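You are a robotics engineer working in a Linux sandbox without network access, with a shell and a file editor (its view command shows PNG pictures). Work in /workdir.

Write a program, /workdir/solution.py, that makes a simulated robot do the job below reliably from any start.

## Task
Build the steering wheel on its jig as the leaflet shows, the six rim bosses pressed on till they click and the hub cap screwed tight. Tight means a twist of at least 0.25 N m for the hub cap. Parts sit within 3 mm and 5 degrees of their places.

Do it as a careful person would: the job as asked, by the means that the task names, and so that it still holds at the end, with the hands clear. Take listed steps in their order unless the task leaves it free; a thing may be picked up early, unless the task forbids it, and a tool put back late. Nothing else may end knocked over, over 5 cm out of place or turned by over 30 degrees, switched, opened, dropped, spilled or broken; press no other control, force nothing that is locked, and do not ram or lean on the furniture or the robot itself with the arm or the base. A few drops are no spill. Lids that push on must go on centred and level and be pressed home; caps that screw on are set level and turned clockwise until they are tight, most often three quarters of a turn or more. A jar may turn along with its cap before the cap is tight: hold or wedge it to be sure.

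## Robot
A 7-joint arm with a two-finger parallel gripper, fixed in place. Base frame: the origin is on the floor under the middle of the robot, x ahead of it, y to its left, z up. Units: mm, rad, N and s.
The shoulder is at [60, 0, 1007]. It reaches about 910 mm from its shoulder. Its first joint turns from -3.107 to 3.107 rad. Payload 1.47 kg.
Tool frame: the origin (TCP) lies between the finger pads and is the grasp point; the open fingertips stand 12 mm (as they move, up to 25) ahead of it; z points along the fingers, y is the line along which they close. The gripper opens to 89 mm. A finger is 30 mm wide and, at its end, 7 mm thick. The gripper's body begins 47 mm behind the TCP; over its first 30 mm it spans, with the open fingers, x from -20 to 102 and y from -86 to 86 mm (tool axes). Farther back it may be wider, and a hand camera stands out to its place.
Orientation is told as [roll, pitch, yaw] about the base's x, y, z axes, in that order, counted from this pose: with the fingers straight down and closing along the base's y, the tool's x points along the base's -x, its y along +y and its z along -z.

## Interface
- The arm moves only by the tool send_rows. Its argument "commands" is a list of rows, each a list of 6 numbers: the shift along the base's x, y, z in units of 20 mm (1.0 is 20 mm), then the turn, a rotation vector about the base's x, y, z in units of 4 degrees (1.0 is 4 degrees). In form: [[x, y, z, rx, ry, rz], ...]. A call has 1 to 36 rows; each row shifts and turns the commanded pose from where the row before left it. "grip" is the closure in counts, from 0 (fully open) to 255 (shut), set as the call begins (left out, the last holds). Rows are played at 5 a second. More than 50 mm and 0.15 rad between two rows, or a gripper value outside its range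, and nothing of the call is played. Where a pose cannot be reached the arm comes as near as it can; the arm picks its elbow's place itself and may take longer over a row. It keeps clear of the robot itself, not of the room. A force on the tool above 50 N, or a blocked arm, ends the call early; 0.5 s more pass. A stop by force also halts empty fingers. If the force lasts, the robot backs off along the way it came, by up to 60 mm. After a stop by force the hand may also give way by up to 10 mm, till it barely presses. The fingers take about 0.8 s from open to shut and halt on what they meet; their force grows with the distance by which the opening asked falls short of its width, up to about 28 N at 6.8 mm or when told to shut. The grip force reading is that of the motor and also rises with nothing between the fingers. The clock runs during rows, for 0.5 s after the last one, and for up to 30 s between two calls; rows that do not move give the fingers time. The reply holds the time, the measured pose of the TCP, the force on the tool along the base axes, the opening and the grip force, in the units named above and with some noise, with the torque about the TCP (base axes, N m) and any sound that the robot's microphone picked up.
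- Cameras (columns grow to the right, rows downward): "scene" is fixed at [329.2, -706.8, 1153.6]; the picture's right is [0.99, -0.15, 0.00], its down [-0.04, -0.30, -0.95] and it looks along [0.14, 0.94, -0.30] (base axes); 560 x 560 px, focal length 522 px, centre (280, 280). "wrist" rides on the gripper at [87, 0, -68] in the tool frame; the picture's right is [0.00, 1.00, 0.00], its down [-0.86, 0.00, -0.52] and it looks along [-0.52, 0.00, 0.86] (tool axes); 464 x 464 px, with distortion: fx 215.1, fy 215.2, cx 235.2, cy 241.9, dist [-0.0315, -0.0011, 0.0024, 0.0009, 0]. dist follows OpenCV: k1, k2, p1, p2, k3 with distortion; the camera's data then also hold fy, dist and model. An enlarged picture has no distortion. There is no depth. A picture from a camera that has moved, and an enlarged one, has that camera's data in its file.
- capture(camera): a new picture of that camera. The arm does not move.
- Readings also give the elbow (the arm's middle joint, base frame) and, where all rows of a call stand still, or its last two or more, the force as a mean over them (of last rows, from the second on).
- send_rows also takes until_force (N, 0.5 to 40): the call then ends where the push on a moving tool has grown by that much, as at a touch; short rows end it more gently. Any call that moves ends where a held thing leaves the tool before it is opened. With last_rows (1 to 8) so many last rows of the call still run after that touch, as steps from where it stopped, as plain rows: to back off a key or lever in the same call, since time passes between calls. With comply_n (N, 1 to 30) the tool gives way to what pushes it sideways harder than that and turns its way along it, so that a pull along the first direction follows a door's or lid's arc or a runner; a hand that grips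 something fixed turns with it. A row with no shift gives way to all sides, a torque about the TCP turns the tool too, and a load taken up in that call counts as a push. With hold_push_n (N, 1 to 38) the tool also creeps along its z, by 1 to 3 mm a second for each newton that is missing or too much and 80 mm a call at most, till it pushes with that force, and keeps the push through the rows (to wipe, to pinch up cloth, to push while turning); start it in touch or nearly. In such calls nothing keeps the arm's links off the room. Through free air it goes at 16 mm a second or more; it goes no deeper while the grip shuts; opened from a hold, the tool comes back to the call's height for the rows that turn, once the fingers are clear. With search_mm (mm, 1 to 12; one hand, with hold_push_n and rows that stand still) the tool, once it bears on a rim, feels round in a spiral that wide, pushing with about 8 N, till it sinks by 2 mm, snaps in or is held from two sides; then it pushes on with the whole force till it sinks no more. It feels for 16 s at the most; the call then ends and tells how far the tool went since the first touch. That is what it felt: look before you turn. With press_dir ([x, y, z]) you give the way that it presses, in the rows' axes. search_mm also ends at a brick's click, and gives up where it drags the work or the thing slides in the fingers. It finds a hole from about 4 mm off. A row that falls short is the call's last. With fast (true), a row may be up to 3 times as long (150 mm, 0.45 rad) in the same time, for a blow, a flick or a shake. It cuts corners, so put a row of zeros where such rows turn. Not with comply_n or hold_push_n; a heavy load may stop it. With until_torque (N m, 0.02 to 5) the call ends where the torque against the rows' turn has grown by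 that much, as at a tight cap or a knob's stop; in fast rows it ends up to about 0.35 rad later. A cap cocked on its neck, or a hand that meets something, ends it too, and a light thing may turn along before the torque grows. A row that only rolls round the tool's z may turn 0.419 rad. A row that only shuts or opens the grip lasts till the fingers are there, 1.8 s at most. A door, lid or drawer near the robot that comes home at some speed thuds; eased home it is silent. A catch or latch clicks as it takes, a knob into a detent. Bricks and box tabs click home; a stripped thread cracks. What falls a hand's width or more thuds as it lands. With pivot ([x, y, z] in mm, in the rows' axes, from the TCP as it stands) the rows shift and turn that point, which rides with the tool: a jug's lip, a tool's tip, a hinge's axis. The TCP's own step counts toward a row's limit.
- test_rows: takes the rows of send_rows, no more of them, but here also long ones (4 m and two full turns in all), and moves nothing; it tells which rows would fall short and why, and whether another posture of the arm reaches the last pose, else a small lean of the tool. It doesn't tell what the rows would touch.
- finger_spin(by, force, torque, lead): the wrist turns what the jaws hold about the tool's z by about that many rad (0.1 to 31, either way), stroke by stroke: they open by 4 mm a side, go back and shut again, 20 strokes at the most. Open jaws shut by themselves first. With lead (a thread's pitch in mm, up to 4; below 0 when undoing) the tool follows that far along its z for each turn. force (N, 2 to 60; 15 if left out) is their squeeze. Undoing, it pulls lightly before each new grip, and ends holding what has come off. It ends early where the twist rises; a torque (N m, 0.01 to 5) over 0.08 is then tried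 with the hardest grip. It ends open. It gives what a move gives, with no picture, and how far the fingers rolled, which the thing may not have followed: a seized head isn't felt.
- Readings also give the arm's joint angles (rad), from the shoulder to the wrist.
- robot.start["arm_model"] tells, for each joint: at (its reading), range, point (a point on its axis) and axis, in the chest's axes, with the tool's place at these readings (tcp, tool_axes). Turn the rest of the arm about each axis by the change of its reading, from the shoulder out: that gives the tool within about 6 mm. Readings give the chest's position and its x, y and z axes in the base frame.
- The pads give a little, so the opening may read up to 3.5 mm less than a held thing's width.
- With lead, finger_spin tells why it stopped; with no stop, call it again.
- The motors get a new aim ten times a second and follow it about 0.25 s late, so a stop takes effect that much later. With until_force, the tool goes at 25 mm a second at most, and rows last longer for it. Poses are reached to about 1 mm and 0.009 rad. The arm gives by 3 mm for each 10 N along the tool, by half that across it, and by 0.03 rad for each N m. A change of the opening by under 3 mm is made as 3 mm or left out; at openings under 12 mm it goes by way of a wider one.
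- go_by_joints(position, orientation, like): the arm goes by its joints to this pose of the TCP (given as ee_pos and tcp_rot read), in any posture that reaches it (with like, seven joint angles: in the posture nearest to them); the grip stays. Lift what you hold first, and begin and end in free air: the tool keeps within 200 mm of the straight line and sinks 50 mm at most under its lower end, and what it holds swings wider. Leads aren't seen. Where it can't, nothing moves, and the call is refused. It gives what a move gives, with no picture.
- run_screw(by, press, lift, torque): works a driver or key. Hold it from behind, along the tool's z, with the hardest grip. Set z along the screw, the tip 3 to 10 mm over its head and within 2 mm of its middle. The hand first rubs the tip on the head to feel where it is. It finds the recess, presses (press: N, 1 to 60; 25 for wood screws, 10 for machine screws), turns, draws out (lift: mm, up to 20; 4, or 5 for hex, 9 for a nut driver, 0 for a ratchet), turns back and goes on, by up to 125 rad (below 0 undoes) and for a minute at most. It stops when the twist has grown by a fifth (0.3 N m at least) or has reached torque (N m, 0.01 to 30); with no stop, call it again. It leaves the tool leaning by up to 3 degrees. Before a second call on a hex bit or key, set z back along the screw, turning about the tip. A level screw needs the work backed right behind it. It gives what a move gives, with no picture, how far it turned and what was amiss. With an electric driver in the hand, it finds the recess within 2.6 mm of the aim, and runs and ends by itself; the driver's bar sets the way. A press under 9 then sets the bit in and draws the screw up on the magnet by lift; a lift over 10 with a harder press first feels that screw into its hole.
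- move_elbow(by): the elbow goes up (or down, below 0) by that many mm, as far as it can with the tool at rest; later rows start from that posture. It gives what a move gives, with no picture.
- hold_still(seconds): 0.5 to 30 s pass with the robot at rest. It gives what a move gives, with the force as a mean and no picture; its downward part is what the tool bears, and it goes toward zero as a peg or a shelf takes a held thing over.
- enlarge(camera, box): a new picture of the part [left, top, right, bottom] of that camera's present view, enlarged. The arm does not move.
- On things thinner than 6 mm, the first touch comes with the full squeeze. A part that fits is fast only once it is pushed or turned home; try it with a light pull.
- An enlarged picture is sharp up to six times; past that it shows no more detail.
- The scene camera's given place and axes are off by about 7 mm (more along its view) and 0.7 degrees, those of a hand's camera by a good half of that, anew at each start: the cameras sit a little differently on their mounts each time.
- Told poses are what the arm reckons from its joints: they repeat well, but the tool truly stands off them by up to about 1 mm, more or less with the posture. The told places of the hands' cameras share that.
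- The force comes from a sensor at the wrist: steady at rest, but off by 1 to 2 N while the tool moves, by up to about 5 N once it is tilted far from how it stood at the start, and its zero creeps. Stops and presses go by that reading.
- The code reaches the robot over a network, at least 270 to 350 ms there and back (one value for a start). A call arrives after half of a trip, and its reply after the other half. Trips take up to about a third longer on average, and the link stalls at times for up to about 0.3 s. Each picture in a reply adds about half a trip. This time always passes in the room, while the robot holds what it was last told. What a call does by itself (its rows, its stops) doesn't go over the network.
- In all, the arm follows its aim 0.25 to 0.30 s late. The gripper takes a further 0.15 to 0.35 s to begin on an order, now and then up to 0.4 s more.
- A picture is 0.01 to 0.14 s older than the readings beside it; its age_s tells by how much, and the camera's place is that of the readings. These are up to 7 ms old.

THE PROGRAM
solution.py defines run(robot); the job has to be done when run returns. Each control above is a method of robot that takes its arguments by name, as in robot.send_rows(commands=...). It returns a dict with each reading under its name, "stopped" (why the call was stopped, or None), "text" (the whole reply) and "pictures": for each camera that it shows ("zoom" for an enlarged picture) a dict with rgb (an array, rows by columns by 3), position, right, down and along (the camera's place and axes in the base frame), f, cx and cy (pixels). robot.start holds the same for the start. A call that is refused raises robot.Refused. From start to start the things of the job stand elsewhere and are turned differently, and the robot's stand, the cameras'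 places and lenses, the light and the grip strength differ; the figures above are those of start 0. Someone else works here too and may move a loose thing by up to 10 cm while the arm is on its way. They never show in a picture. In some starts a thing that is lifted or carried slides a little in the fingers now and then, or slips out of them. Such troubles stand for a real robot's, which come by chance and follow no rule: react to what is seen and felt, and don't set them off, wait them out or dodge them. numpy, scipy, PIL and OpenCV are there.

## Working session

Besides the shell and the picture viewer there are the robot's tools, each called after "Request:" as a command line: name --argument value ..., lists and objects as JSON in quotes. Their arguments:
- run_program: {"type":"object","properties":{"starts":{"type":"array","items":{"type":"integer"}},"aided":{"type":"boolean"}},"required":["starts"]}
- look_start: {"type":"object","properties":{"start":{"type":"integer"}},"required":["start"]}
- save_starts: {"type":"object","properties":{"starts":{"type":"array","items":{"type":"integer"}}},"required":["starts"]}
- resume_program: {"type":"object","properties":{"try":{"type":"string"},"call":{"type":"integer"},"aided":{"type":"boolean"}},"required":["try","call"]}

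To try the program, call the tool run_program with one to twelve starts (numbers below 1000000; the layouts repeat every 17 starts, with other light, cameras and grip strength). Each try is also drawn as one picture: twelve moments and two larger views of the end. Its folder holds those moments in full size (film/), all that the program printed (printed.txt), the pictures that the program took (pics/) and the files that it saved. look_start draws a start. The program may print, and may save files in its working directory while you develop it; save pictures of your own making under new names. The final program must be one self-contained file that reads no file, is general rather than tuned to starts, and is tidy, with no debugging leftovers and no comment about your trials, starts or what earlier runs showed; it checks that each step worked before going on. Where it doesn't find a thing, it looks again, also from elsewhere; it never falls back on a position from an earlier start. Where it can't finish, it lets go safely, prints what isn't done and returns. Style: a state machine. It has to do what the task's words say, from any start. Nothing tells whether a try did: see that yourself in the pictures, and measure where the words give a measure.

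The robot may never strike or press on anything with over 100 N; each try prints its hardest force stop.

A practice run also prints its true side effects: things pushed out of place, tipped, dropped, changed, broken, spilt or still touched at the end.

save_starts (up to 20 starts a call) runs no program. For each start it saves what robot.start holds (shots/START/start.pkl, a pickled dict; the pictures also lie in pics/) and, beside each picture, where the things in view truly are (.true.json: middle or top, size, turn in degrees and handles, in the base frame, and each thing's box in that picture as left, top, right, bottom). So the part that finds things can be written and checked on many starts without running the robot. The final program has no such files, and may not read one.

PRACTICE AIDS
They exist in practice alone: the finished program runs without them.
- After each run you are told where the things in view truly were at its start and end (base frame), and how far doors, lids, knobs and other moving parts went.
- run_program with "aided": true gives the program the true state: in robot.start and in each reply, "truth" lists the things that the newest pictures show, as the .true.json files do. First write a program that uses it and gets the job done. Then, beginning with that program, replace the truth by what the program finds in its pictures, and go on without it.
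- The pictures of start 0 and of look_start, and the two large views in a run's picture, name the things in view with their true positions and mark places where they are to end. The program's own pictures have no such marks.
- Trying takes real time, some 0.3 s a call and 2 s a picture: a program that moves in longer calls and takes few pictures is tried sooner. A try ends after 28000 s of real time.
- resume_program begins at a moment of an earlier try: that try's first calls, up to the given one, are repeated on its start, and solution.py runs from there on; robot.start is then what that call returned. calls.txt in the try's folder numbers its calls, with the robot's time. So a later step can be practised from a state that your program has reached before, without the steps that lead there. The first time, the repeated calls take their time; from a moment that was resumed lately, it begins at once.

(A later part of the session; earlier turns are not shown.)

```bash
cd /workdir/dev; cat p6_plan.py
```

```text
# ---------------------------------------------------------------- planning

HOVER = 70.0            # how far the hand stands back from a grasp to look
TRAVEL_HEIGHT = 60.0    # over the bench; the wheel and all loose parts are lower
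ON_ITS_SIDE = 1.7       # turned back at least so far, an overturned part doesn't fall on its back again
TILTS = np.radians([0, 5, 9, 13, 17, 21, 25, 30, 35, 40, 45])


def tilted(tilt, way):
    """The direction that is tilted so far from straight down, toward this heading."""
    return np.array([*polar(np.sin(tilt), way), -np.cos(tilt)])


LEANS = np.array([tilted(tilt, way) for tilt, way in product(np.radians(np.arange(0, 81, 4)), np.arange(24) * PI / 12)])


def release(kind, held, opening, side):
    """The pose over the origin in which a held part can be let go with this side as nearly up as the hand allows."""
    wanted = held[:3, :3] @ side
    ups = np.vstack([LEANS, wanted])
    lowest = (apply(held, kind.shape.hull) @ ups.T).min(0)
    gap = np.maximum(lowest + 1 - (hand_points(opening) @ ups.T).min(0), 0)
    fall = ups @ apply(held, kind.middle) - lowest + gap - kind.middle[2]
    off = np.arccos(np.clip(ups @ wanted, -1, 1))
    rocks_back = (abs(off - 1.35) < 0.24) & (kind is BOSS)      # its dome outweighs its foot
    best = (off + 0.012 * gap + rocks_back + 10 * ((gap > 12) | (fall > 55) | (ups[:, 2] > -0.15))).argmin()
    swing = np.cross(ups[best], -Z)
    frame = POINTING_DOWN @ pose(turn=unit(swing) * np.arcsin(min(length(swing), 1))) @ held
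    return shifted(frame, (*-apply(frame, kind.middle)[:2], gap[best] - apply(frame, kind.shape.hull)[:, 2].min()))


@dataclass
class Grasp:
    part: Part
    site: Site
    angle: float
    tool: np.ndarray
    width: float
    opening: int
    cost: float
    margin: float = 2.5

    @property
    def hover(self):
        return self.tool @ pose(-Z * HOVER)

    def squared(self, held):
        """How a part that lay so between the open fingers lies once the pads have turned it square."""
        line = held[:3, :3] @ (*polar(1.0, self.angle), 0)
        turn = np.cross(line, Y * np.sign(line[1]))
        return turned_about(apply(held, self.site.point), unit(turn) * np.arcsin(length(turn))) @ held


@dataclass(eq=False)
class Seat:
    """A place on the wheel, as a pose in the jig's frame."""
    kind: Kind
    index: int
    pose: np.ndarray
    cost: float = 0.0


class Bench:
    """What is known of the bench, and the plans that follow from it."""

    def __init__(self):
        self.jig = self.leaflet = None
        self.wheel = JIG
        self.filled = []
        self.loose = []
        self.ground = []

    @property
    def level(self):
        return self.jig[2, 3]

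    @property
    def clear_height(self):
        """The height above which nothing is in the way."""
        return max([self.level + TRAVEL_HEIGHT] + [part.hull[:, 2].max() + 10 for part in self.loose])

    def free_seats(self, kind):
        taken = [seat.index for seat in self.filled if seat.kind is kind]
        return [Seat(kind, index, frame) for index, frame in enumerate(kind.seats) if index not in taken]

    def due(self):
        """The kind of part that the leaflet asks for next."""
        return next(filter(self.free_seats, KINDS), None)

    def unaccounted(self, kind):
        return len(self.free_seats(kind)) > sum(part.kind is kind for part in self.loose)

    def on_seat(self, seat):
        return Part(seat.kind, self.jig @ seat.pose)

    def parts(self):
        """All known parts, loose or fitted."""
        return self.loose + [self.on_seat(seat) for seat in self.filled]

    def is_new(self, part):
        """Whether a part could lie there, besides all that is known."""
        return np.mean([self.room(point[None]) < -1 for point in apply(part.pose, part.kind.probes[0])]) < 0.15

    def seat_under(self, part):
        """The free seat that the part lies on, home or not yet pressed or screwed down, if any."""
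        return next((seat for seat in self.free_seats(part.kind) for proud in (0, 0.5, 1)
                     if part.apart(shifted(self.on_seat(seat).pose, Z * proud * part.kind.proud)) < 3), None)

    def set_filled(self, seats):
        self.filled, self.wheel = seats, Shape()
        self.wheel.add(JIG, np.eye(4))
        for seat in seats:
            self.wheel.add(seat.kind.shape, seat.pose)

    def off_ground(self, points):
        """How far these points lie outside of the area where things have been seen on the bench."""
        sides = ConvexHull(np.vstack(self.ground)[:, :2]).equations
        return (points[:, :2] @ sides[:, :2].T + sides[:, 2]).max()

    def surrounded(self, view, place, radius):
        """Whether the view shows the bench or the jig round this place."""
        around = place + ring(radius, -10, 16)
        return radius_of(place) < 930 and np.maximum(view.shows("grey", around), view.shows("tan", around)).mean() > 0.4

    def could_lie(self, part, view):
        """Whether a part that seems to be there is in full view, and neither a known thing nor a drawing on the leaflet."""
        middle = part.middle[None]
        if view.inside(view.project(part.hull)).mean() < 0.8:
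            return False
        if self.leaflet is not None:
            into = inverse(self.leaflet)
            if LEAFLET.hides(apply(into, middle), (into @ view.camera)[:3, 3], 0)[0]:
                return False
        return self.surrounded(view, part.middle, part.kind.size + 12) and self.unaccounted(part.kind) and self.room(middle) > 6

    def evidence(self, view, kind):
        """What each pixel says for (1) or against (-1) a further part of this kind; known things say little."""
        known = {material: view.covered([(p.kind.shape, p.pose) for p in self.parts() if p.kind.material == material])
                 for material in ("wood", "brass")}
        hub = view.covered([(HUB, self.jig)]) & ~known["wood"]
        chart = 2 * np.maximum(view.classes[kind.material], view.classes["bronze"] * (kind.material == "brass")) - 1
        chart = np.where(known[kind.material] | hub, np.minimum(chart, 0.2), chart)
        return np.where(view.covered([view.hand] + [(LEAFLET, self.leaflet)] * (self.leaflet is not None)), 0, chart)

    def suspects(self, view, kind):
        """The places where the view shows more of this kind's material than is known, the largest first."""
        patches = cv2.morphologyEx(np.uint8(self.evidence(view, kind) > 0.3), cv2.MORPH_OPEN, np.ones((4, 4)))
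        _, _, sizes, centres = cv2.connectedComponentsWithStats(cv2.morphologyEx(patches, cv2.MORPH_CLOSE, np.ones((15, 15))))
        places = view.on_level(centres[1:], self.level + 20)
        areas = sizes[1:, cv2.CC_STAT_AREA] * (np.linalg.norm(places - view.camera[:3, 3], axis=1) / view.focal) ** 2
        return [place for area, place in sorted(zip(areas, places), key=lambda pair: -pair[0])
                if 150 < area < 9000 and self.off_ground(place[None]) < 200
                and (length(place - self.jig[:3, 3]) < 170 or self.surrounded(view, place, kind.size + 20))]

    def find_anyhow(self, views, kind, place):
        """The part that best explains the views of this place, in whatever pose, and the support for it."""
        charts = [cv2.GaussianBlur(np.float32(self.evidence(view, kind)), (0, 0), 2.5) for view in views]
        fits = []
        for guess in rough_poses(views, charts, kind, place, self.level):
            frame, support = locate(views, kind, [guess], pose(apply(guess, kind.middle)), ANYHOW, self.covers())
            shown = max(view.values(chart, apply(frame, kind.probes[0])).mean() for view, chart in zip(views, charts))
            fits.append((Part(kind, frame), support * (shown > 0.05 and self.is_new(Part(kind, frame)))))
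        return max(fits, key=lambda pair: pair[1] + 0.04 * pair[0].pose[2, 2])

    def forget_near(self, place):
        self.loose = [part for part in self.loose if length((part.middle - place)[:2]) > 150 + part.kind.size]

    def in_the_way(self, part):
        """Whether the part lies on the jig, or where the handle of a spoke is still to come."""
        skin = apply(inverse(self.jig) @ part.pose, part.kind.shape.skin)
        for seat in self.free_seats(SPOKE):
            x, y, z = apply(inverse(seat.pose), skin).T
            if ((x > 120) & (x < 176) & (abs(y) < 13) & (z > -4)).any():
                return True
        return np.linalg.norm(skin[:, :2], axis=1).min() < 135

    def covers(self, but=None):
        """All that may hide a thing in a picture."""
        things = [(self.wheel, self.jig, 0.0)] + [(p.kind.shape, p.pose, 0.0) for p in self.loose if p is not but]
        return things + ([] if self.leaflet is None else [(LEAFLET, self.leaflet, 0.0)])

    def room_above(self, points):
        """The clearance, beyond a safe margin, from the leaflet and from the robot's own column."""
        room = np.linalg.norm((points - SHOULDER)[:, :2], axis=1).min() - 95
        if self.leaflet is not None:
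            room = min(room, LEAFLET.clearances(apply(inverse(self.leaflet), points)).min() - 12)
        return room

    def room(self, points, but=None):
        """The clearance of these points from everything on the bench."""
        room, low = self.room_above(points) + 4, points[points[:, 2] < self.clear_height + 15]
        things = [(self.wheel, self.jig, self.jig[:3, 3], 175)]
        things += [(p.kind.shape, p.pose, p.middle, p.kind.size) for p in self.loose if p is not but]
        for shape, frame, middle, size in things:
            near = low[np.linalg.norm(low - middle, axis=1) < size + 30]
            room = shape.clearances(apply(inverse(frame), near), 22.0).min(initial=room)
        return room

    def hand_room(self, tool, opening, but=None):
        return self.room(apply(tool, hand_points(opening)), but)

    def grasps_at(self, part, site, angle, z):
        """Grasps with the fingers along z: wide or narrow on their way in, as deep as the bench allows or shallower."""
        contact, tip, floor = apply(part.pose, site.point) + Z * site.rise, fingertip(site.width), self.level + site.floor
        on_edge = part.kind.round and lean(part.pose) > 1.0
        y = unit(np.cross(z, part.pose[:3, :3] @ (Z * np.sign(np.cos(angle)) if on_edge else (*polar(1.0, angle + PI / 2), 0))))
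        tool = np.eye(4)
        tool[:3, :3] = np.c_[np.cross(y, z), y, z]
        slant, depth = tool[2, 0], site.depth
        from_corner = (contact[2] - floor) / (abs(slant) - z[2]) if abs(slant) > 0.19 else 15.0
        tool[:3, 3] = contact - tool[:3, :3] @ (np.sign(slant) * min(from_corner - 15, 0), 0, tip - depth)
        if not reachable(tool, 3):
            return
        skin = apply(inverse(tool) @ part.pose, part.kind.shape.skin)
        between = skin[(abs(skin[:, 0]) < 17) & (skin[:, 2] < tip) & (skin[:, 2] > tip - 45), 1]
        if not len(between) or np.ptp(between) > site.width + 11:
            return
        tool = tool @ pose(Y * (between.min() + between.max()) / 2)
        cost = site.cost + 10 * lean(tool) + 5 * abs(y[2]) + 0.3 * abs(station_of(tool)[3])
        width = np.ptp(between)
        for spare in (16, 8):
            opening = int(width + spare)
            lowest = min(apply(tool, hand_points(gap))[:, 2].min() for gap in (opening, round(width)))
            least = max(floor - lowest, 0) / -z[2]
            for back in (least, least + 4, least + 9.5):
                if depth - back >= 2.5:
                    penalty = 8 / (depth - back) - 8 / depth + (16 - spare) / 12
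                    yield Grasp(part, site, angle, tool @ pose(-Z * back), width, opening, cost + penalty)

    def feasible(self, grasp):
        """Whether the grasp is within reach and the hand meets nothing else on its way in."""
        steps = [(grasp.tool @ pose(-Z * back), grasp.opening) for back in (0, 12, 25, 45)] + [(grasp.hover, FULLY_OPEN)]
        return (reachable(grasp.tool) and reachable(grasp.hover, 2)
                and all(self.hand_room(*step, grasp.part) > grasp.margin for step in steps))

    def grasps(self, part, site, tilts):
        """The feasible grasps: square to a part that leans, then from the least tilt on."""
        outward = azimuth_of(apply(part.pose, site.point))
        square = outward + wrap(heading(part.pose) + site.angles[0] - outward, PI / 2)
        ways = [outward, square] if abs(square - outward) > 0.05 else [outward]
        fans = [[tilted(tilt, way) for way in ways[:1 + bool(tilt)]] for tilt in tilts]
        if 0.05 < lean(part.pose) < 0.7:
            fans.insert(0, [-part.pose[:3, 2] * np.sign(part.pose[2, 2])])
        for fan in fans:
            found = [grasp for z in fan for angle in site.angles for grasp in self.grasps_at(part, site, angle, z)]
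            yield from filter(self.feasible, sorted(found, key=lambda grasp: grasp.cost))

    def seat_for(self, kind, held, width):
        """The best free seat for a part that lies so in the hand."""
        seats = []
        for seat, spin in product(self.free_seats(kind), np.arange(24 if kind.round else 1) * PI / 12):
            tool = self.jig @ seat.pose @ yawed(spin) @ inverse(held)
            if reachable(tool) and lean(tool) < 0.3 and tool[2, 2] < 0:
                seats.append(Seat(kind, seat.index, seat.pose @ yawed(spin), abs(station_of(tool)[3])))
        for seat in sorted(seats, key=lambda s: s.cost):
            tool = self.jig @ seat.pose @ inverse(held)
            if (min(self.hand_room(tool, round(width + spare)) for spare in (0, 14)) > 0
                    and self.hand_room(tool @ pose(-Z * HOVER), FULLY_OPEN) > 3):
                return seat
        return None

    def fitting_grasp(self, part):
        """The best grasp by which the part can go straight to a seat."""
        best = None
        for grasp in islice(self.grasps(part, part.kind.sites[0], TILTS[:3]), 2 if part.kind.round else 6):
            seat = self.seat_for(part.kind, inverse(grasp.tool) @ part.pose, grasp.width)
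            if seat:
                grasp.cost += seat.cost
                best = grasp if best is None or grasp.cost < best.cost else best
        return best

    def turning_grasp(self, part):
        """The grasp that best allows to turn an overturned part back; the hand is tilted beforehand the other way."""
        outward, found = azimuth_of(part.middle), []
        for site, quarter, tilt in product(part.kind.sites, range(4), TILTS[::2] + 0.13):
            on_rim = part.kind.round and lean(part.pose) < 1.0
            way = (outward if on_rim else heading(part.pose, 2 * part.kind.round) + site.angles[0]) + quarter * PI / 2
            if tilt < 0.5 or abs(np.sin(way - outward)) > 0.75:
                for angle in site.angles:
                    for grasp in islice(self.grasps_at(part, site, angle, tilted(tilt, way)), 1):
                        left = off_upright(release(part.kind, inverse(grasp.tool) @ part.pose, grasp.opening, Z))
                        found += [(grasp.cost + 30 * left, grasp)] * int(left < ON_ITS_SIDE)
        return next(filter(self.feasible, (grasp for _, grasp in sorted(found, key=lambda pair: pair[0]))), None)

    def fetching_grasp(self, part):
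        """A grasp that is only good enough to bring the part to a better place."""
        turning = off_upright(part.pose) > 0.8 and self.turning_grasp(part)
        found = (next(self.grasps(part, site, TILTS), None) for site in part.kind.sites)
        return turning or min(filter(None, found), key=lambda grasp: grasp.cost, default=None)

    def narrow_grasp(self, part, twist, x=0.0, y=0.0):
        """A boss's grasp from straight above, with the fingers hardly apart, and the room round them."""
        tool = pointing_down(part.middle, twist)
        across = apply(inverse(tool), part.hull)[:, 1]
        width, depth = np.ptp(across), min(part.middle[2] - part.hull[:, 2].min() - 1.5, 4.5)
        tool = tool @ pose((x, y + (across.min() + across.max()) / 2, depth - fingertip(width)))
        grasp = Grasp(part, part.kind.sites[0], 0.0, tool, width, round(width + 4), abs(x), margin=-0.3)
        return grasp, min(self.hand_room(tool @ pose(-Z * back), grasp.opening, part) for back in (0, 3))

    def tight_grasp(self, part):
        """The grasp that has the most room round a boss in a narrow place, if that is enough."""
        best = best_within(lambda x: min(self.narrow_grasp(part, *x)[1], 3) - 0.003 * x[1] ** 2, (PI / 2, 12, 0.5))
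        grasp, room = self.narrow_grasp(part, *best)
        return grasp if room > grasp.margin and self.feasible(grasp) else None

    def rubbing(self, part, shifts):
        """How much deeper than where it lies the part would get into other things at these shifts."""
        skin = apply(part.pose, part.kind.shape.skin[::3]) + Z * 1.5
        return min(self.room(skin, part), 0) - min(self.room(skin + shift, part) for shift in shifts)

    def way_out(self, grasp):
        """The shifts that lift a gripped part, if need be by way of a slide from under something."""
        for distance, way in [(0, 0), *product((12, 24, 36), np.arange(12) * PI / 6)]:
            aside = np.array([*polar(distance, way), 1.0])
            shifts = [aside / 2] + [aside + Z * height for height in (0, 6, 12, 20, 31)]
            rooms = (self.hand_room(shifted(grasp.tool, shift), round(grasp.width), grasp.part) for shift in shifts)
            if self.rubbing(grasp.part, shifts) < 1 and all(room > 0 for room in rooms):
                return [aside] * bool(distance) + [aside + Z * 7, aside + Z * 31]
        return [Z * 8, Z * 32]

    def nudge_for(self, part):
        """Where the closed fingertips bear on a boss, and their shift, that slides it to where it has more room."""
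        start, top = part.pose, part.middle * (1, 1, 0) + Z * (part.hull[:, 2].max() + fingertip(0))

        def freedom(x):
            shift = np.array([x[0], x[1], 0])
            rubbing = self.rubbing(part, [shift * share for share in (0.3, 0.6, 1)])
            part.pose = shifted(start, shift)
            room = self.narrow_grasp(part, x[2])[1]
            part.pose = start
            return min(room, 6) - 5 * max(rubbing, 0) - 0.01 * length(shift)

        def bearing(x):
            return pointing_down(top, x[2]) @ pose((x[0], x[1], 0))

        def room_for(x):
            return min(self.hand_room(shifted(bearing(x), shift * share), 0, part) for share in (0, 0.5, 1))

        shift = np.array([*best_within(freedom, (25, 25, PI / 2))[:2], 0])
        best = best_within(lambda x: min(room_for(x), 3) - 0.05 * length(x * (1, 3, 1)), (13, 5, PI / 2))
        return (bearing(best), shift) if room_for(best) > 0.3 and reachable(bearing(best)) else None

    def hooks(self, part, way):
        """Poses within reach that have the closed fingertips just behind the part, for a push along 'way'."""
        for height, point in product((3, 11), sorted((apply(part.pose, site.point) for site in part.kind.sites), key=radius_of)):
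            for tilt in np.arange(0, 1.0, 0.08):
                tool = from_station(azimuth_of(point), radius_of(point), self.level + height, pitch=tilt)
                behind = (shifted(tool @ pose((15, 0, -fingertip(0))), -way * back) for back in range(0, 70, 2))
                tool = next((tool for tool in behind if self.hand_room(tool, 0) > 2.5), None)
                if tool is not None and reachable(tool) and reachable(shifted(tool, Z * 40)):
                    yield tool

    def stroke_for(self, part):
        """Where a push starts, and its shift, that brings the part to a place where it can be gripped."""
        start, skin = part.pose, apply(part.pose, part.kind.shape.skin[::4])
        for turn, distance in product((0, 0.5, -0.5, 1, -1, 1.6, -1.6, 2.3, -2.3, PI), (80, 40)):
            shift = -np.array([*polar(distance, azimuth_of(part.middle) + turn), 0])
            rooms = [self.room(skin + shift * share, part) for share in np.linspace(0, 1, 5)]
            part.pose = shifted(start, shift)
            better = min(rooms) >= min(rooms[0] - 1, 3) and self.fetching_grasp(part)
            part.pose = start
            for tool in self.hooks(part, unit(shift)) if better else ():
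                steps = [shifted(tool, shift * share) for share in (0.25, 0.5, 0.75, 1)]
                if all(reachable(step) and self.hand_room(step, 0, part) > 2.5 for step in steps):
                    return tool, shift
        return None

    def parking_place(self, part, held, opening):
        """A free place on the bench to let a held part go: its pose then, and the pose in which it should come to rest."""
        kind = part.kind
        freed = release(kind, held, opening, Z)
        upright = off_upright(freed) < ON_ITS_SIDE
        freed = freed if upright else release(kind, held, opening, -Z)
        rest = turned_about(kind.middle, X * PI * (not upright))
        rest = pose(apply(freed, kind.middle) * (1, 1, 0), Z * heading(freed)) @ pose(-kind.middle * (1, 1, 0)) @ rest
        azimuth = azimuth_of(self.jig[:3, 3])
        spots = [from_station(azimuth + along / radius, radius, self.level)[:3, 3]
                 for radius in range(330, 650, 30) for along in range(-750, 751, 30)]
        for spot in sorted(spots, key=lambda spot: length(spot - part.middle) + 0.5 * radius_of(spot)):
            for turn in sorted(np.arange(-6, 6) * PI / 6, key=abs):
                frame = pose(spot, Z * (heading(part.pose) - heading(freed) + turn))
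                parked, tool = Part(kind, frame @ rest), frame @ freed @ inverse(held)
                sideways = abs(np.sin(heading(tool, 2) - azimuth_of(spot))) > 0.85
                if (np.linalg.norm((parked.hull - self.jig[:3, 3])[:, :2], axis=1).min() > 200
                        and reachable(tool, -20) and (lean(tool) < 0.85 or sideways) and self.off_ground(parked.hull) < 0
                        and self.room(apply(parked.pose, kind.shape.skin[::4])) > 16
                        and self.hand_room(tool, opening) > 6 and self.hand_room(tool @ pose(-Z * HOVER), opening) > 6
                        and (kind is not self.due() or (self.fitting_grasp if upright else self.turning_grasp)(parked))):
                    return frame @ freed, parked.pose
        raise Setback(f"there is no room to set the {kind.name} down")

    def route(self, start, end, points):
        """Tool poses from start to end: up, round the robot's column and clear of the leaflet, and down."""
        first, last = station_of(start), station_of(end)
        last[0] = first[0] + wrap(last[0] - first[0])
        for station, tool in ((first, start), (last, end)):
            station[2] += max(self.clear_height - apply(tool, points)[:, 2].min(), 0)
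        best = (-np.inf, [])
        for twist, limit in product((last[3], last[3] - np.copysign(2 * PI, last[3])), (2000, 620, 540, 460, 380)):
            last[3] = twist
            inward = [np.minimum(station, (np.inf, limit, np.inf, np.inf, np.inf, np.inf)) for station in (first, last)]
            stations, poses = [first, *inward, last], [from_station(*first)]
            for a, b in zip(stations[:-1], stations[1:]):
                change = b - a
                distance = length((change[0] * max(a[1], b[1]), change[1], change[2]))
                count = int(np.ceil(max(distance / 45, length((change[0] + change[3], *change[4:])) / 0.135)))
                poses += [from_station(*(a + change * (k + 1) / count)) for k in range(count)]
            poses = [shifted(tool, Z * max(self.clear_height - apply(tool, points)[:, 2].min(), 0)) for tool in poses]
            room = min(min(self.room_above(apply(tool, points)), 0) - 100 * (not reachable(tool, 6)) for tool in poses)
            best = max(best, (room, poses), key=lambda option: option[0])
            if room >= 0:
                break
        if best[0] < -8:
            raise Setback("there is no free way for the hand")
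        return best[1] + [end]
```

```bash
cd /workdir/dev; sed -n 1,300p p7_machine.py
```

```text
# ---------------------------------------------------------------- the state machine

class State(Enum):
    FIND_JIG = auto()
    CALIBRATE = auto()
    SURVEY = auto()
    SEEK = auto()
    CHOOSE = auto()
    NUDGE = auto()
    DRAG = auto()
    LOOK = auto()
    GRIP = auto()
    CARRY = auto()
    PARK = auto()
    INSERT = auto()
    TIGHTEN = auto()
    CHECK = auto()
    PRESS = auto()
    INSPECT = auto()
    RECOVER = auto()
    GIVE_UP = auto()
    DONE = auto()


PINCH = Z * 17.0        # where the pads hold a part, in the tool frame
SLIDES = [pose((x, 0, z)) @ turned_about(PINCH, Y * turn)
          for turn in (0, 0.15, -0.15, 0.35, -0.35) for x, z in ((0, 0), (0, 6), (6, 0), (-6, 0))][1:]
STATIONS = ([(turn, 450, 310, 0.4) for turn in (0, 0.45, 0.9, -0.45, -0.9)]     # turn from the jig, radius, height, pitch
            + [(turn, 350, 260, 0.0) for turn in (-1.3, -0.8, 0, 0.8, 1.3)]
            + [(turn, 520, 260, 0.65) for turn in (0.9, 0.5, -0.5, -0.9)])
MOST_SETBACKS, MOST_DETOURS = 60, 20


class Builder:
    def __init__(self, robot):
        self.arm, self.bench = Arm(robot), Bench()
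        self.calibrated = False
        self.part = self.grasp = self.held = self.seat = None   # the part in work; 'held' is its pose in the tool frame
        self.fetching = False                                   # it is only being brought to a better place
        self.stations, self.suspects, self.examined = [], [], []
        self.thorough_surveys = 0                               # since a part was last found
        self.failed = None
        self.setbacks = self.retries = 0                        # in all, and with this grip
        self.misses = self.detours = 0                          # since a part last went home
        self.remarks = []

    def run(self, state=State.FIND_JIG):
        while state is not State.DONE:
            try:
                state = getattr(self, state.name.lower())()
            except Setback as setback:
                print(f"{state.name}: {setback}")
                if state is State.GIVE_UP:
                    break
                self.setbacks += 1
                self.failed, state = state, State.RECOVER if self.setbacks <= MOST_SETBACKS else State.GIVE_UP
        self.report()

    def report(self):
        for kind in KINDS:
            missing = len(self.bench.free_seats(kind))
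            print(f"{kind.name}: " + (f"NOT DONE, {missing} of {len(kind.seats)} not fitted" if missing else "done"))
        for remark in self.remarks:
            print(remark)

    # ---- helpers

    @property
    def kind(self):
        return self.part.kind

    @property
    def held_part(self):
        return Part(self.kind, self.arm.tool @ self.held)

    @property
    def holding(self):
        return self.held is not None and self.arm.opening > 0.5 * self.grasp.width

    def travel(self, tool, opening=None):
        """Goes there through free air; an awkward posture of the arm is first put right."""
        arm, bench = self.arm, self.bench
        points = hand_points(round(max(arm.opening, opening or 0)))
        if self.held is not None:
            points = np.vstack([points, apply(self.held, self.kind.shape.hull)])
        if arm.cramped or (arm.askew and self.held is None):
            azimuth, _, _, twist, _, _ = station_of(arm.aim)
            middle = from_station(azimuth, 460, bench.clear_height + 170, np.clip(twist, -2, 2))
            arm.play(arm.rows_through(bench.route(arm.aim, middle, points), 46.0), middle)
            arm.aim = arm.tool
            with suppress(Setback):
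                arm.swing_to(middle)
        arm.move(*bench.route(arm.aim, tool, points), opening=opening)

    def viewpoints(self, place, distance, turns, least_pitch):
        """Tool poses from which the camera looks at this place from several sides, as far as the arm reaches them."""
        for turn in turns:
            tools = (pointing_down(place, turn) @ pose(turn=Y * pitch) @ pose(-apply(self.arm.mount, Z * (distance + more)))
                     for pitch, more in product(np.arange(least_pitch, 1.2, 0.2), (0, 25, 50)))
            yield from islice((tool for tool in tools if reachable(tool) and self.bench.hand_room(tool, FULLY_OPEN) > 10), 1)

    def begin_survey(self, trouble=None):
        """Lists the places to look from. After trouble the survey starts there, and is thorough."""
        bench = self.bench
        ahead = azimuth_of(bench.jig[:3, 3])
        self.stations = [from_station(np.clip(ahead + turn, -1.8, 1.8), radius, bench.level + height, pitch=pitch)
                         for turn, radius, height, pitch in STATIONS]
        self.examined = []
        if trouble is not None:
            self.thorough_surveys += 1
            self.stations.sort(key=lambda tool: length(tool[:3, 3] - trouble))
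            self.stations[:0] = self.viewpoints(trouble * (1, 1, 0) + Z * bench.level, 330, (0.0, 0.8, -0.8), 0.3)
        return State.SURVEY

    def refit(self, view, part):
        """The part as the view shows it, shifted and turned on its level, and the support for that."""
        frame, support = locate([view], part.kind, [part.pose], pose(part.middle), LYING, self.bench.covers(but=part))
        if part.kind is BOSS:
            frame = frame @ yawed(heading(inverse(frame) @ part.pose))
        return Part(part.kind, frame), support

    def measure(self, part):
        """The part as a new picture from close by shows it."""
        seen, support = self.refit(self.arm.look(padded(part.hull, 10)), part)
        if support < FAIR_FIT:
            raise Setback(f"the {part.kind.name} isn't where it was")
        return seen

    def approach(self, tool):
        """Brings the closed fingertips over this pose at the part; gives it set right by a new look, if that is by little."""
        self.travel(shifted(tool, Z * 45), 0)
        before = Part(self.kind, self.part.pose)
        self.part.pose = self.measure(self.part).pose
        return shifted(tool, self.part.middle - before.middle) if self.part.apart(before.pose) < 3 else None

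    def scan(self, view):
        """Notes the parts that lie flat on the bench and aren't known yet; each is proved in an enlarged picture."""
        bench = self.bench
        found = [(score, Part(kind, frame)) for kind in KINDS if bench.unaccounted(kind)
                 for score, frame in kind.pattern.spot(view, bench.level, 0.65)]
        found = [part for _, part in sorted(found, key=lambda pair: -pair[0]) if bench.could_lie(part, view)]
        while found:
            rivals = [part for part in found if length(part.middle - found[0].middle) < 0.6 * found[0].kind.size]
            close = self.arm.look(padded(np.vstack([part.hull for part in rivals[:4]]), 10))
            best, support = None, 0.0
            for part in rivals[:4]:
                if support < GOOD_FIT:
                    best, support = max((best, support), self.refit(close, part), key=lambda pair: pair[1])
            if support > (GOOD_FIT if self.thorough_surveys else FAIR_FIT + 0.05):
                bench.loose.append(best)
                bench.ground.append(best.hull)
            found = [part for part in found if part not in rivals and bench.could_lie(part, view)]

    def jig_as_seen(self, view, place, covers=()):
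        """The jig's pose as this view shows it near that place."""
        bench = self.bench
        jig, support = refine([view], bench.wheel, bench.jig, pose(place), IN_PLACE, FINE[1:], covers)
        return jig if support > 0.35 else bench.jig

    def sits(self, view, seat, proud=0.0):
        """Whether the view shows a part on this seat."""
        bench, kind = self.bench, seat.kind
        expected = bench.on_seat(seat)
        jig = self.jig_as_seen(view, expected.middle, [(kind.shape, expected.pose, 0.0)] * (seat not in bench.filled))
        expected.pose = shifted(jig @ seat.pose, Z * proud)
        others = [(other.kind.shape, jig @ other.pose, 0.0) for other in bench.filled if other is not seat]
        frame, support = locate([view], kind, [expected.pose], pose(expected.middle), LYING, [(JIG, jig, 0.0), *others])
        return support > FAIR_FIT and expected.apart(frame) < 2.5

    def sense_hold(self, view=None):
        """Measures anew how the part lies in the hand, and tells whether it was seen there."""
        if not self.holding:
            raise Setback(f"the {self.kind.name} has slipped out of the hand")
        view = view or self.arm.look(padded(self.held_part.hull, 10))
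        holds = [self.held, self.grasp.squared(self.held)] + [slide @ self.held for slide in SLIDES]
        frame, support = locate([view], self.kind, [view.tool @ held for held in holds], view.tool @ pose(PINCH), IN_HAND)
        if support > FAIR_FIT:
            self.held = inverse(view.tool) @ frame
        return support > FAIR_FIT

    def reaches(self, tool):
        """Whether the open fingers, going along their line, get to this pose; at a touch they draw back a little."""
        arm = self.arm
        short = (inverse(tool) @ arm.aim)[:3, 3]
        if abs(short[1]) > 0.8:
            arm.move(tool @ pose(Z * short[2]))
        if not arm.feel(tool, 6)["stopped"] or length((arm.tool - tool)[:3, 3]) < 2.5:
            return True
        arm.move(arm.aim @ pose(-Z * 7))
        return False

    def lower(self, target, force):
        """Lowers the held part by feel, also past touches that it slides off; gives how far it stays short."""
        arm = self.arm
        for _ in range(4):
            before = arm.tool[2, 3]
            touched = arm.feel(shifted(target, -Z * 3), force, pace=1.5)["stopped"]
            gap = arm.tool[2, 3] - target[2, 3]
            if not touched or gap < 1 or before - arm.tool[2, 3] < 0.7:
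                break
        return gap

    def put_down(self):
        """Lowers the held part where it is, till it touches."""
        self.arm.feel(shifted(self.arm.aim, Z * (self.bench.level - self.held_part.hull[:, 2].min() - 5)), 5)

    def let_go(self):
        self.arm.grip(self.grasp.width + 14)
        self.part, self.held = self.held_part, None
        self.arm.move(self.arm.aim @ pose(-Z * 12), self.arm.aim @ pose(-Z * HOVER))

    def note_fitted(self):
        """Takes the seat as filled; a finished step of the leaflet is looked over."""
        self.bench.set_filled(self.bench.filled + [self.seat])
        self.misses = self.detours = 0
        return State.CHOOSE if self.bench.free_seats(self.seat.kind) else State.INSPECT

    # ---- states

    def find_jig(self):
        """Finds the jig in the fixed camera's picture, or else by looking round, and then from above."""
        arm, bench = self.arm, self.bench
        scene = View(arm.call("capture", camera="scene")["pictures"]["scene"])
        rough = [frame for _, frame in JIG_PATTERN.spot(scene, BENCH_GUESS)[:1]]
        azimuths = [azimuth_of(frame[:3, 3]) for frame in rough]
        for azimuth in azimuths + [azimuth_of(arm.tool[:3, 3]) + turn for turn in (0, 0.6, -0.6, 1.2, -1.2)]:
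            arm.swing_to(from_station(azimuth, 400, BENCH_GUESS + 300, pitch=0.3))
            found = JIG_PATTERN.spot(arm.look(), BENCH_GUESS, 0.7)
            if found:
                bench.jig = found[0][1]
                for _, leaflet in LEAFLET_PATTERN.spot(scene, BENCH_GUESS)[:len(rough)]:
                    bench.leaflet = shifted(leaflet, (bench.jig - rough[0])[:3, 3])
                return State.CALIBRATE
        print("The jig is not to be seen.")
        return State.GIVE_UP

    def calibrate(self):
        """Fits the jig and the camera's true place to views from all sides; a light touch gives the height."""
        arm, bench = self.arm, self.bench
        views = []
        for twist in (2.4, 1.2, 0.0, -1.2, -2.4):
            self.travel(pointing_down(bench.jig[:3, 3] + Z * 140, twist) @ pose(X * 15), FULLY_OPEN)
            views.append(arm.look(apply(bench.jig, JIG.hull)))

        def adjust(height_spread, reaches):
            jig, correction = bench.jig, arm.correction
            sights = [Sight(view, JIG, lambda x, told=view.told: inverse(told @ correction @ pose(x[4:7], x[7:]))
                            @ jig @ pose(x[:3], Z * x[3]), [view.hand]) for view in views]
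            x = fit(sights, (15, 15, height_spread, 0.1, 6, 6, 6, 0.012, 0.012, 0.012), reaches)
            bench.jig, arm.correction = jig @ pose(x[:3], Z * x[3]), correction @ pose(x[4:7], x[7:])
            for view in views:
                view.camera = view.told @ arm.correction
            return min(sight.support(x) for sight in sights)

        adjust(10, (14, 10, 7, 5, 3))
        if adjust(10, FINE) < POOR_FIT:
            raise Setback("the jig doesn't match its pictures")
        spot = min(apply(bench.jig, ring(100, PLATE_TOP, 6, SIXTH / 2)), key=radius_of)
        touch = pointing_down(spot + Z * fingertip(0), 0.0)
        self.travel(shifted(touch, Z * 60), 0)
        arm.move(shifted(touch, Z * 25))
        if not arm.feel(shifted(touch, -Z * 25), 5, pace=2.5)["stopped"]:
            raise Setback("the jig's plate wasn't felt")
        bench.jig = shifted(bench.jig, Z * (arm.tool[2, 3] - touch[2, 3]))
        adjust(1e-3, COARSE)
        if adjust(1e-3, FINE) < FAIR_FIT:
            raise Setback("the jig's height doesn't match its pictures")
        bench.ground.append(apply(bench.jig, JIG.hull))
        self.travel(from_station(azimuth_of(bench.jig[:3, 3]), 420, bench.level + 300, pitch=0.85), FULLY_OPEN)
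        for _, leaflet in LEAFLET_PATTERN.spot(arm.look(), bench.level, 0.6)[:1]:
            bench.leaflet = leaflet
        self.calibrated = True
        return self.begin_survey()

    def survey(self):
        """Looks over the bench from one place after another, till all parts are accounted for."""
        bench = self.bench
        if self.stations and any(map(bench.unaccounted, KINDS)):
            self.travel(self.stations.pop(0), FULLY_OPEN)
            view = self.arm.look()
            self.scan(view)
            self.suspects = [(kind, place) for kind in KINDS if self.thorough_surveys and bench.unaccounted(kind)
                             for place in bench.suspects(view, kind)]
            return State.SEEK if self.suspects else State.SURVEY
        if bench.due() is None or any(part.kind is bench.due() for part in bench.loose):
            self.thorough_surveys = 0
            return State.CHOOSE
        if self.thorough_surveys < 2:
            return self.begin_survey(bench.jig[:3, 3])
        print(f"No further {bench.due().name} is to be found.")
        return State.GIVE_UP

    def seek(self):
        """Looks from several sides at a place where a missing part may lie in any pose."""
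        bench = self.bench
        if not self.suspects:
            return State.SURVEY
        kind, place = self.suspects.pop(0)
```

```bash
cd /workdir/dev; sed -n 301,600p p7_machine.py
```

```text
        if (not bench.unaccounted(kind) or any(length(part.middle - place) < 0.6 * part.kind.size for part in bench.loose)
                or any(other is kind and length(spot - place) < 15 for other, spot in self.examined)):
            return State.SEEK
        self.examined.append((kind, place))
        views = []
        for tool in self.viewpoints(place, 120 + kind.size, (-2.0, 0.0, 2.0), 0.0):
            self.travel(tool, FULLY_OPEN)
            views.append(self.arm.look(padded(place[None], 1.3 * kind.size + 25)))
        if len(views) < 2:
            return State.SEEK
        part, support = bench.find_anyhow(views, kind, place)
        if POOR_FIT < support < GOOD_FIT and length((part.middle - place)[:2]) > 15 + kind.size / 2:
            self.suspects.insert(0, (kind, part.middle))
            return State.SEEK
        if support < FAIR_FIT + 0.05:
            return State.SEEK
        self.part, self.seat = part, bench.seat_under(part)
        if self.seat and kind is not CAP:
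            self.thorough_surveys = 0
            return State.PRESS if kind is BOSS else self.note_fitted()
        bench.loose.append(part)
        return State.SEEK

    def choose(self):
        """Picks the next part and its grasp: one that can be fitted at once, or else one to be brought nearer."""
        bench, kind = self.bench, self.bench.due()
        if kind is None:
            return State.DONE
        if self.detours > MOST_DETOURS:
            print(f"No {kind.name} can be brought to where it can be taken properly.")
            return State.GIVE_UP
        parts = [part for part in bench.loose if part.kind is kind]
        if not parts:
            return self.begin_survey(bench.jig[:3, 3])
        blocking = [part for part in bench.loose if bench.in_the_way(part)]
        plans = [(bench.fitting_grasp, [part for part in blocking if part in parts]), (bench.fetching_grasp, blocking),
                 (bench.fitting_grasp, parts), (bench.fetching_grasp, parts)]
        if kind is BOSS and self.failed is not State.GRIP:
            plans.append((bench.tight_grasp, parts))
        for plan, candidates in plans:
            grasp = min(filter(None, map(plan, candidates)), key=lambda grasp: grasp.cost, default=None)
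            if grasp:
                self.part, self.grasp, self.retries = grasp.part, grasp, 0
                self.fetching = plan != bench.fitting_grasp
                return State.LOOK
        self.part, self.failed = min(parts, key=lambda part: radius_of(part.middle)), None
        self.detours += 1
        return State.NUDGE if kind is BOSS else State.DRAG

    def nudge(self):
        """Slides a boss out of a narrow place, with the closed fingertips bearing on its top."""
        arm, part = self.arm, self.part
        stroke = self.bench.nudge_for(part)
        if stroke is None:
            return State.DRAG
        tool, shift = self.approach(stroke[0]), stroke[1]
        if tool is None:
            return State.CHOOSE
        arm.move(shifted(tool, Z * 8), pace=10)
        if not arm.feel(shifted(tool, -Z * 4), 2.5, pace=1.5)["stopped"]:
            raise Setback("the top of the rim boss wasn't felt")
        arm.move(shifted(arm.aim, -Z), shifted(arm.aim, shift - Z), pace=1.2, until_force=12)
        arm.back_off(Z * 50)
        part.pose = shifted(part.pose, shift)
        part.pose = self.measure(part).pose
        return State.CHOOSE

    def drag(self):
        """Pushes a part that can't be gripped where it lies over the bench, with the closed fingertips behind it."""
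        arm, bench, part = self.arm, self.bench, self.part
        stroke = bench.stroke_for(part)
        if stroke is None:
            print(f"The {self.kind.name} can't be gripped where it lies.")
            return State.GIVE_UP
        tool, shift = self.approach(stroke[0]), stroke[1]
        if tool is None:
            return State.CHOOSE
        arm.move(tool, pace=5, until_force=6)
        arm.move(shifted(tool, shift), pace=5, until_force=12)
        arm.back_off(Z * 40)
        bench.forget_near(part.middle + shift)
        return self.begin_survey(part.middle + shift)

    def look(self):
        """Measures the chosen part from close by."""
        bench, grasp, part = self.bench, self.grasp, self.part
        self.travel(grasp.hover, FULLY_OPEN)
        seen = self.measure(part)
        change = seen.apart(part.pose)
        grasp.tool = seen.pose @ inverse(part.pose) @ grasp.tool
        part.pose = seen.pose
        room = bench.hand_room(grasp.tool, grasp.opening, part)
        return State.GRIP if change < 8 and reachable(grasp.tool, 2) and room > grasp.margin - 0.8 else State.CHOOSE

    def grip(self):
        """Goes down round the part by feel, if it still lies there, closes and lifts."""
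        arm, grasp, part, name = self.arm, self.grasp, self.part, self.kind.name
        arm.move(grasp.tool @ pose(-Z * 30), opening=grasp.opening, pace=14)
        seen, support = self.refit(arm.look(padded(part.hull, 10)), part)
        if support < POOR_FIT or length(seen.middle - part.middle) > 4:
            raise Setback(f"the {name} has been moved")
        if not any(self.reaches(grasp.tool @ pose(Y * aside)) for aside in (0, 1.2, -1.2)):
            raise Setback(f"the fingers met something on their way to the {name}")
        held = inverse(arm.tool) @ part.pose
        arm.grip(0)
        if not min(grasp.site.width, *self.kind.extent) - 4 < arm.opening < grasp.width + 3:
            raise Setback(f"the fingers closed to {arm.opening:.0f} mm, which is not on the {name}")
        grasp.width = arm.opening + 1
        self.held = held
        self.bench.loose.remove(part)
        self.seat = self.bench.seat_under(part)
        if self.seat and self.kind is CAP:
            return State.TIGHTEN
        arm.move(*[shifted(arm.aim, shift) for shift in self.bench.way_out(grasp)], pace=12)
        return State.CARRY

    def carry(self):
        """Checks the hold and takes the part to above its seat."""
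        bench = self.bench
        if not self.sense_hold() or self.fetching:
            return State.PARK
        self.seat = bench.seat_for(self.kind, self.held, self.grasp.width)
        if self.seat is None:
            return State.PARK
        goal = bench.on_seat(self.seat).pose
        self.travel(shifted(goal, Z * (bench.clear_height - goal[2, 3])) @ inverse(self.held))
        return State.INSERT

    def park(self):
        """Sets the held part down on a free place; one that was overturned is left to tip upright."""
        arm, bench, kind = self.arm, self.bench, self.kind
        self.detours += 1
        freed, rest = bench.parking_place(self.held_part, self.held, round(self.grasp.width + 14))
        self.travel(shifted(freed, Z * 32) @ inverse(self.held))
        self.sense_hold()
        target = freed @ inverse(self.held)
        floor = bench.level + 3 - apply(target, hand_points(round(arm.opening)))[:, 2].min()
        arm.move(shifted(target, Z * 28), until_force=8)
        self.lower(shifted(target, Z * max(floor, 0)), 6)
        self.let_go()
        arm.grip(FULLY_OPEN)
        self.part = Part(kind, rest)
        if off_upright(freed) > 0.3:
            return self.begin_survey(self.part.middle)
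        bench.loose.append(self.measure(self.part))
        return self.begin_survey(bench.jig[:3, 3]) if self.retries >= 3 else State.CHOOSE

    def insert(self):
        """Lines the part up with its seat, as seen in one picture with it, and lowers it by feel."""
        arm, kind, seated = self.arm, self.kind, self.bench.on_seat(self.seat)
        arm.heard = ""
        aside = (*polar(0.8 * (self.misses > 1), 2.4 * self.misses), 0)
        for count in range(4):
            view = arm.look(padded(np.vstack([self.held_part.hull, seated.hull]), max(40 - kind.size / 2, 10)))
            before = self.held_part
            if not self.sense_hold(view):
                raise Setback(f"the {kind.name} isn't seen in the hand")
            if self.held_part.apart(before.pose) > 4:
                raise Setback(f"the {kind.name} has slid in the hand")
            jig = self.jig_as_seen(view, seated.middle, [(kind.shape, self.held_part.pose, 1.5)])
            above = shifted(jig @ self.seat.pose, Z * (kind.entry + 4) + aside)
            if kind.round:
                above = above @ yawed(heading(inverse(above) @ self.held_part.pose))
            miss = self.held_part.apart(above, (1, 1, 0.4))
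            target = above @ inverse(self.held)
            arm.move(target, pace=5, until_force=8)
            if count and miss < 1.5:
                break
        gap = self.lower(shifted(target, -Z * (kind.entry + 4 - kind.proud)), 10)
        if not self.holding or gap > 2.5:
            self.misses += 1
            raise Setback(f"the {kind.name} stays {gap:.1f} mm over its seat")
        if kind is CAP:
            return State.TIGHTEN
        self.let_go()
        return State.CHECK

    def tighten(self):
        """Screws the cap on till the twist stops the wrist."""
        arm = self.arm
        for _ in range(4):
            stopped = arm.call("finger_spin", by=31.0, force=28, torque=0.4, lead=1.75)["stopped"]
            if stopped:
                break
        arm.aim = arm.tool
        self.let_go()
        arm.move(pointing_down(arm.aim[:3, 3], 0.0))
        if "torque" not in str(stopped):
            raise Setback(f"the cap didn't come tight: {stopped}")
        return State.CHECK

    def check(self):
        """Proves in a picture that the part sits on its seat."""
        arm, kind = self.arm, self.kind
        unpressed = kind is BOSS and "snap" not in arm.heard
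        arm.grip(FULLY_OPEN)
        if not self.sits(arm.look(padded(self.bench.on_seat(self.seat).hull, 20)), self.seat, kind.proud * unpressed):
            raise Setback(f"the {kind.name} isn't seen on its seat")
        return State.PRESS if unpressed else self.note_fitted()

    def press(self):
        """Presses the boss home with the closed fingertips."""
        arm, boss = self.arm, self.bench.on_seat(self.seat)
        top = boss.middle * (1, 1, 0) + Z * (boss.hull[:, 2].max() + fingertip(0))
        touch = pointing_down(top, station_of(arm.aim)[3])
        self.travel(shifted(touch, Z * 30), 0)
        arm.heard = ""
        for _ in range(3):
            arm.move(shifted(touch, Z * 10), pace=10)
            arm.feel(shifted(touch, -Z * 4), 4, pace=2)
            arm.push_down(44, lambda: "snap" in arm.heard)
            arm.back_off(Z * 30)
            if "snap" in arm.heard:
                break
        else:
            self.remarks.append(f"NOT SURE: no click was heard from rim boss {self.seat.index + 1}")
        return self.note_fitted()

    def inspect(self):
        """Looks over the parts of a finished step, from further sides where one isn't seen on its seat."""
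        bench, kind = self.bench, self.seat.kind
        doubtful = [seat for seat in bench.filled if seat.kind is kind]
        for tool in self.viewpoints(bench.jig[:3, 3] + Z * 30, 280, (0.0, 1.5, -1.5), 0.1):
            if doubtful:
                self.travel(tool, FULLY_OPEN)
                doubtful = [seat for seat in doubtful if not self.sits(self.arm.look(padded(bench.on_seat(seat).hull, 25)), seat)]
        if doubtful:
            self.part = bench.on_seat(doubtful[0])
            bench.set_filled([seat for seat in bench.filled if seat not in doubtful])
            raise Setback(f"a {kind.name} is no longer seen on its seat")
        return State.CHOOSE

    def recover(self):
        """Lifts clear, then tries again with a part that is still held, or looks anew where things went wrong."""
        arm, bench = self.arm, self.bench
        if not self.calibrated:
            arm.back_off(Z * 80)
            return State.FIND_JIG
        if self.holding:
            arm.back_off(Z * max(bench.clear_height - self.held_part.hull[:, 2].min(), 5))
            self.retries += 1
            if self.retries < 6:
                return State.CARRY if self.retries < 3 else State.PARK
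            self.put_down()
        if self.held is not None:
            self.part, self.held = self.held_part, None
        if arm.squeezing:
            arm.grip(arm.opening + 12)
        arm.back_off(-arm.tool[:3, 2] * 40)
        if self.failed in (State.SURVEY, State.SEEK):
            return self.failed
        if self.part is None:
            return State.CHOOSE
        bench.forget_near(self.part.middle)
        return self.begin_survey(self.part.middle)

    def give_up(self):
        """Sets down what is held and takes the hand away."""
        arm = self.arm
        if self.holding:
            self.put_down()
        if arm.squeezing:
            arm.grip(arm.opening + 14)
        arm.back_off(-arm.tool[:3, 2] * 80)
        return State.DONE


def run(robot):
    Builder(robot).run()
```

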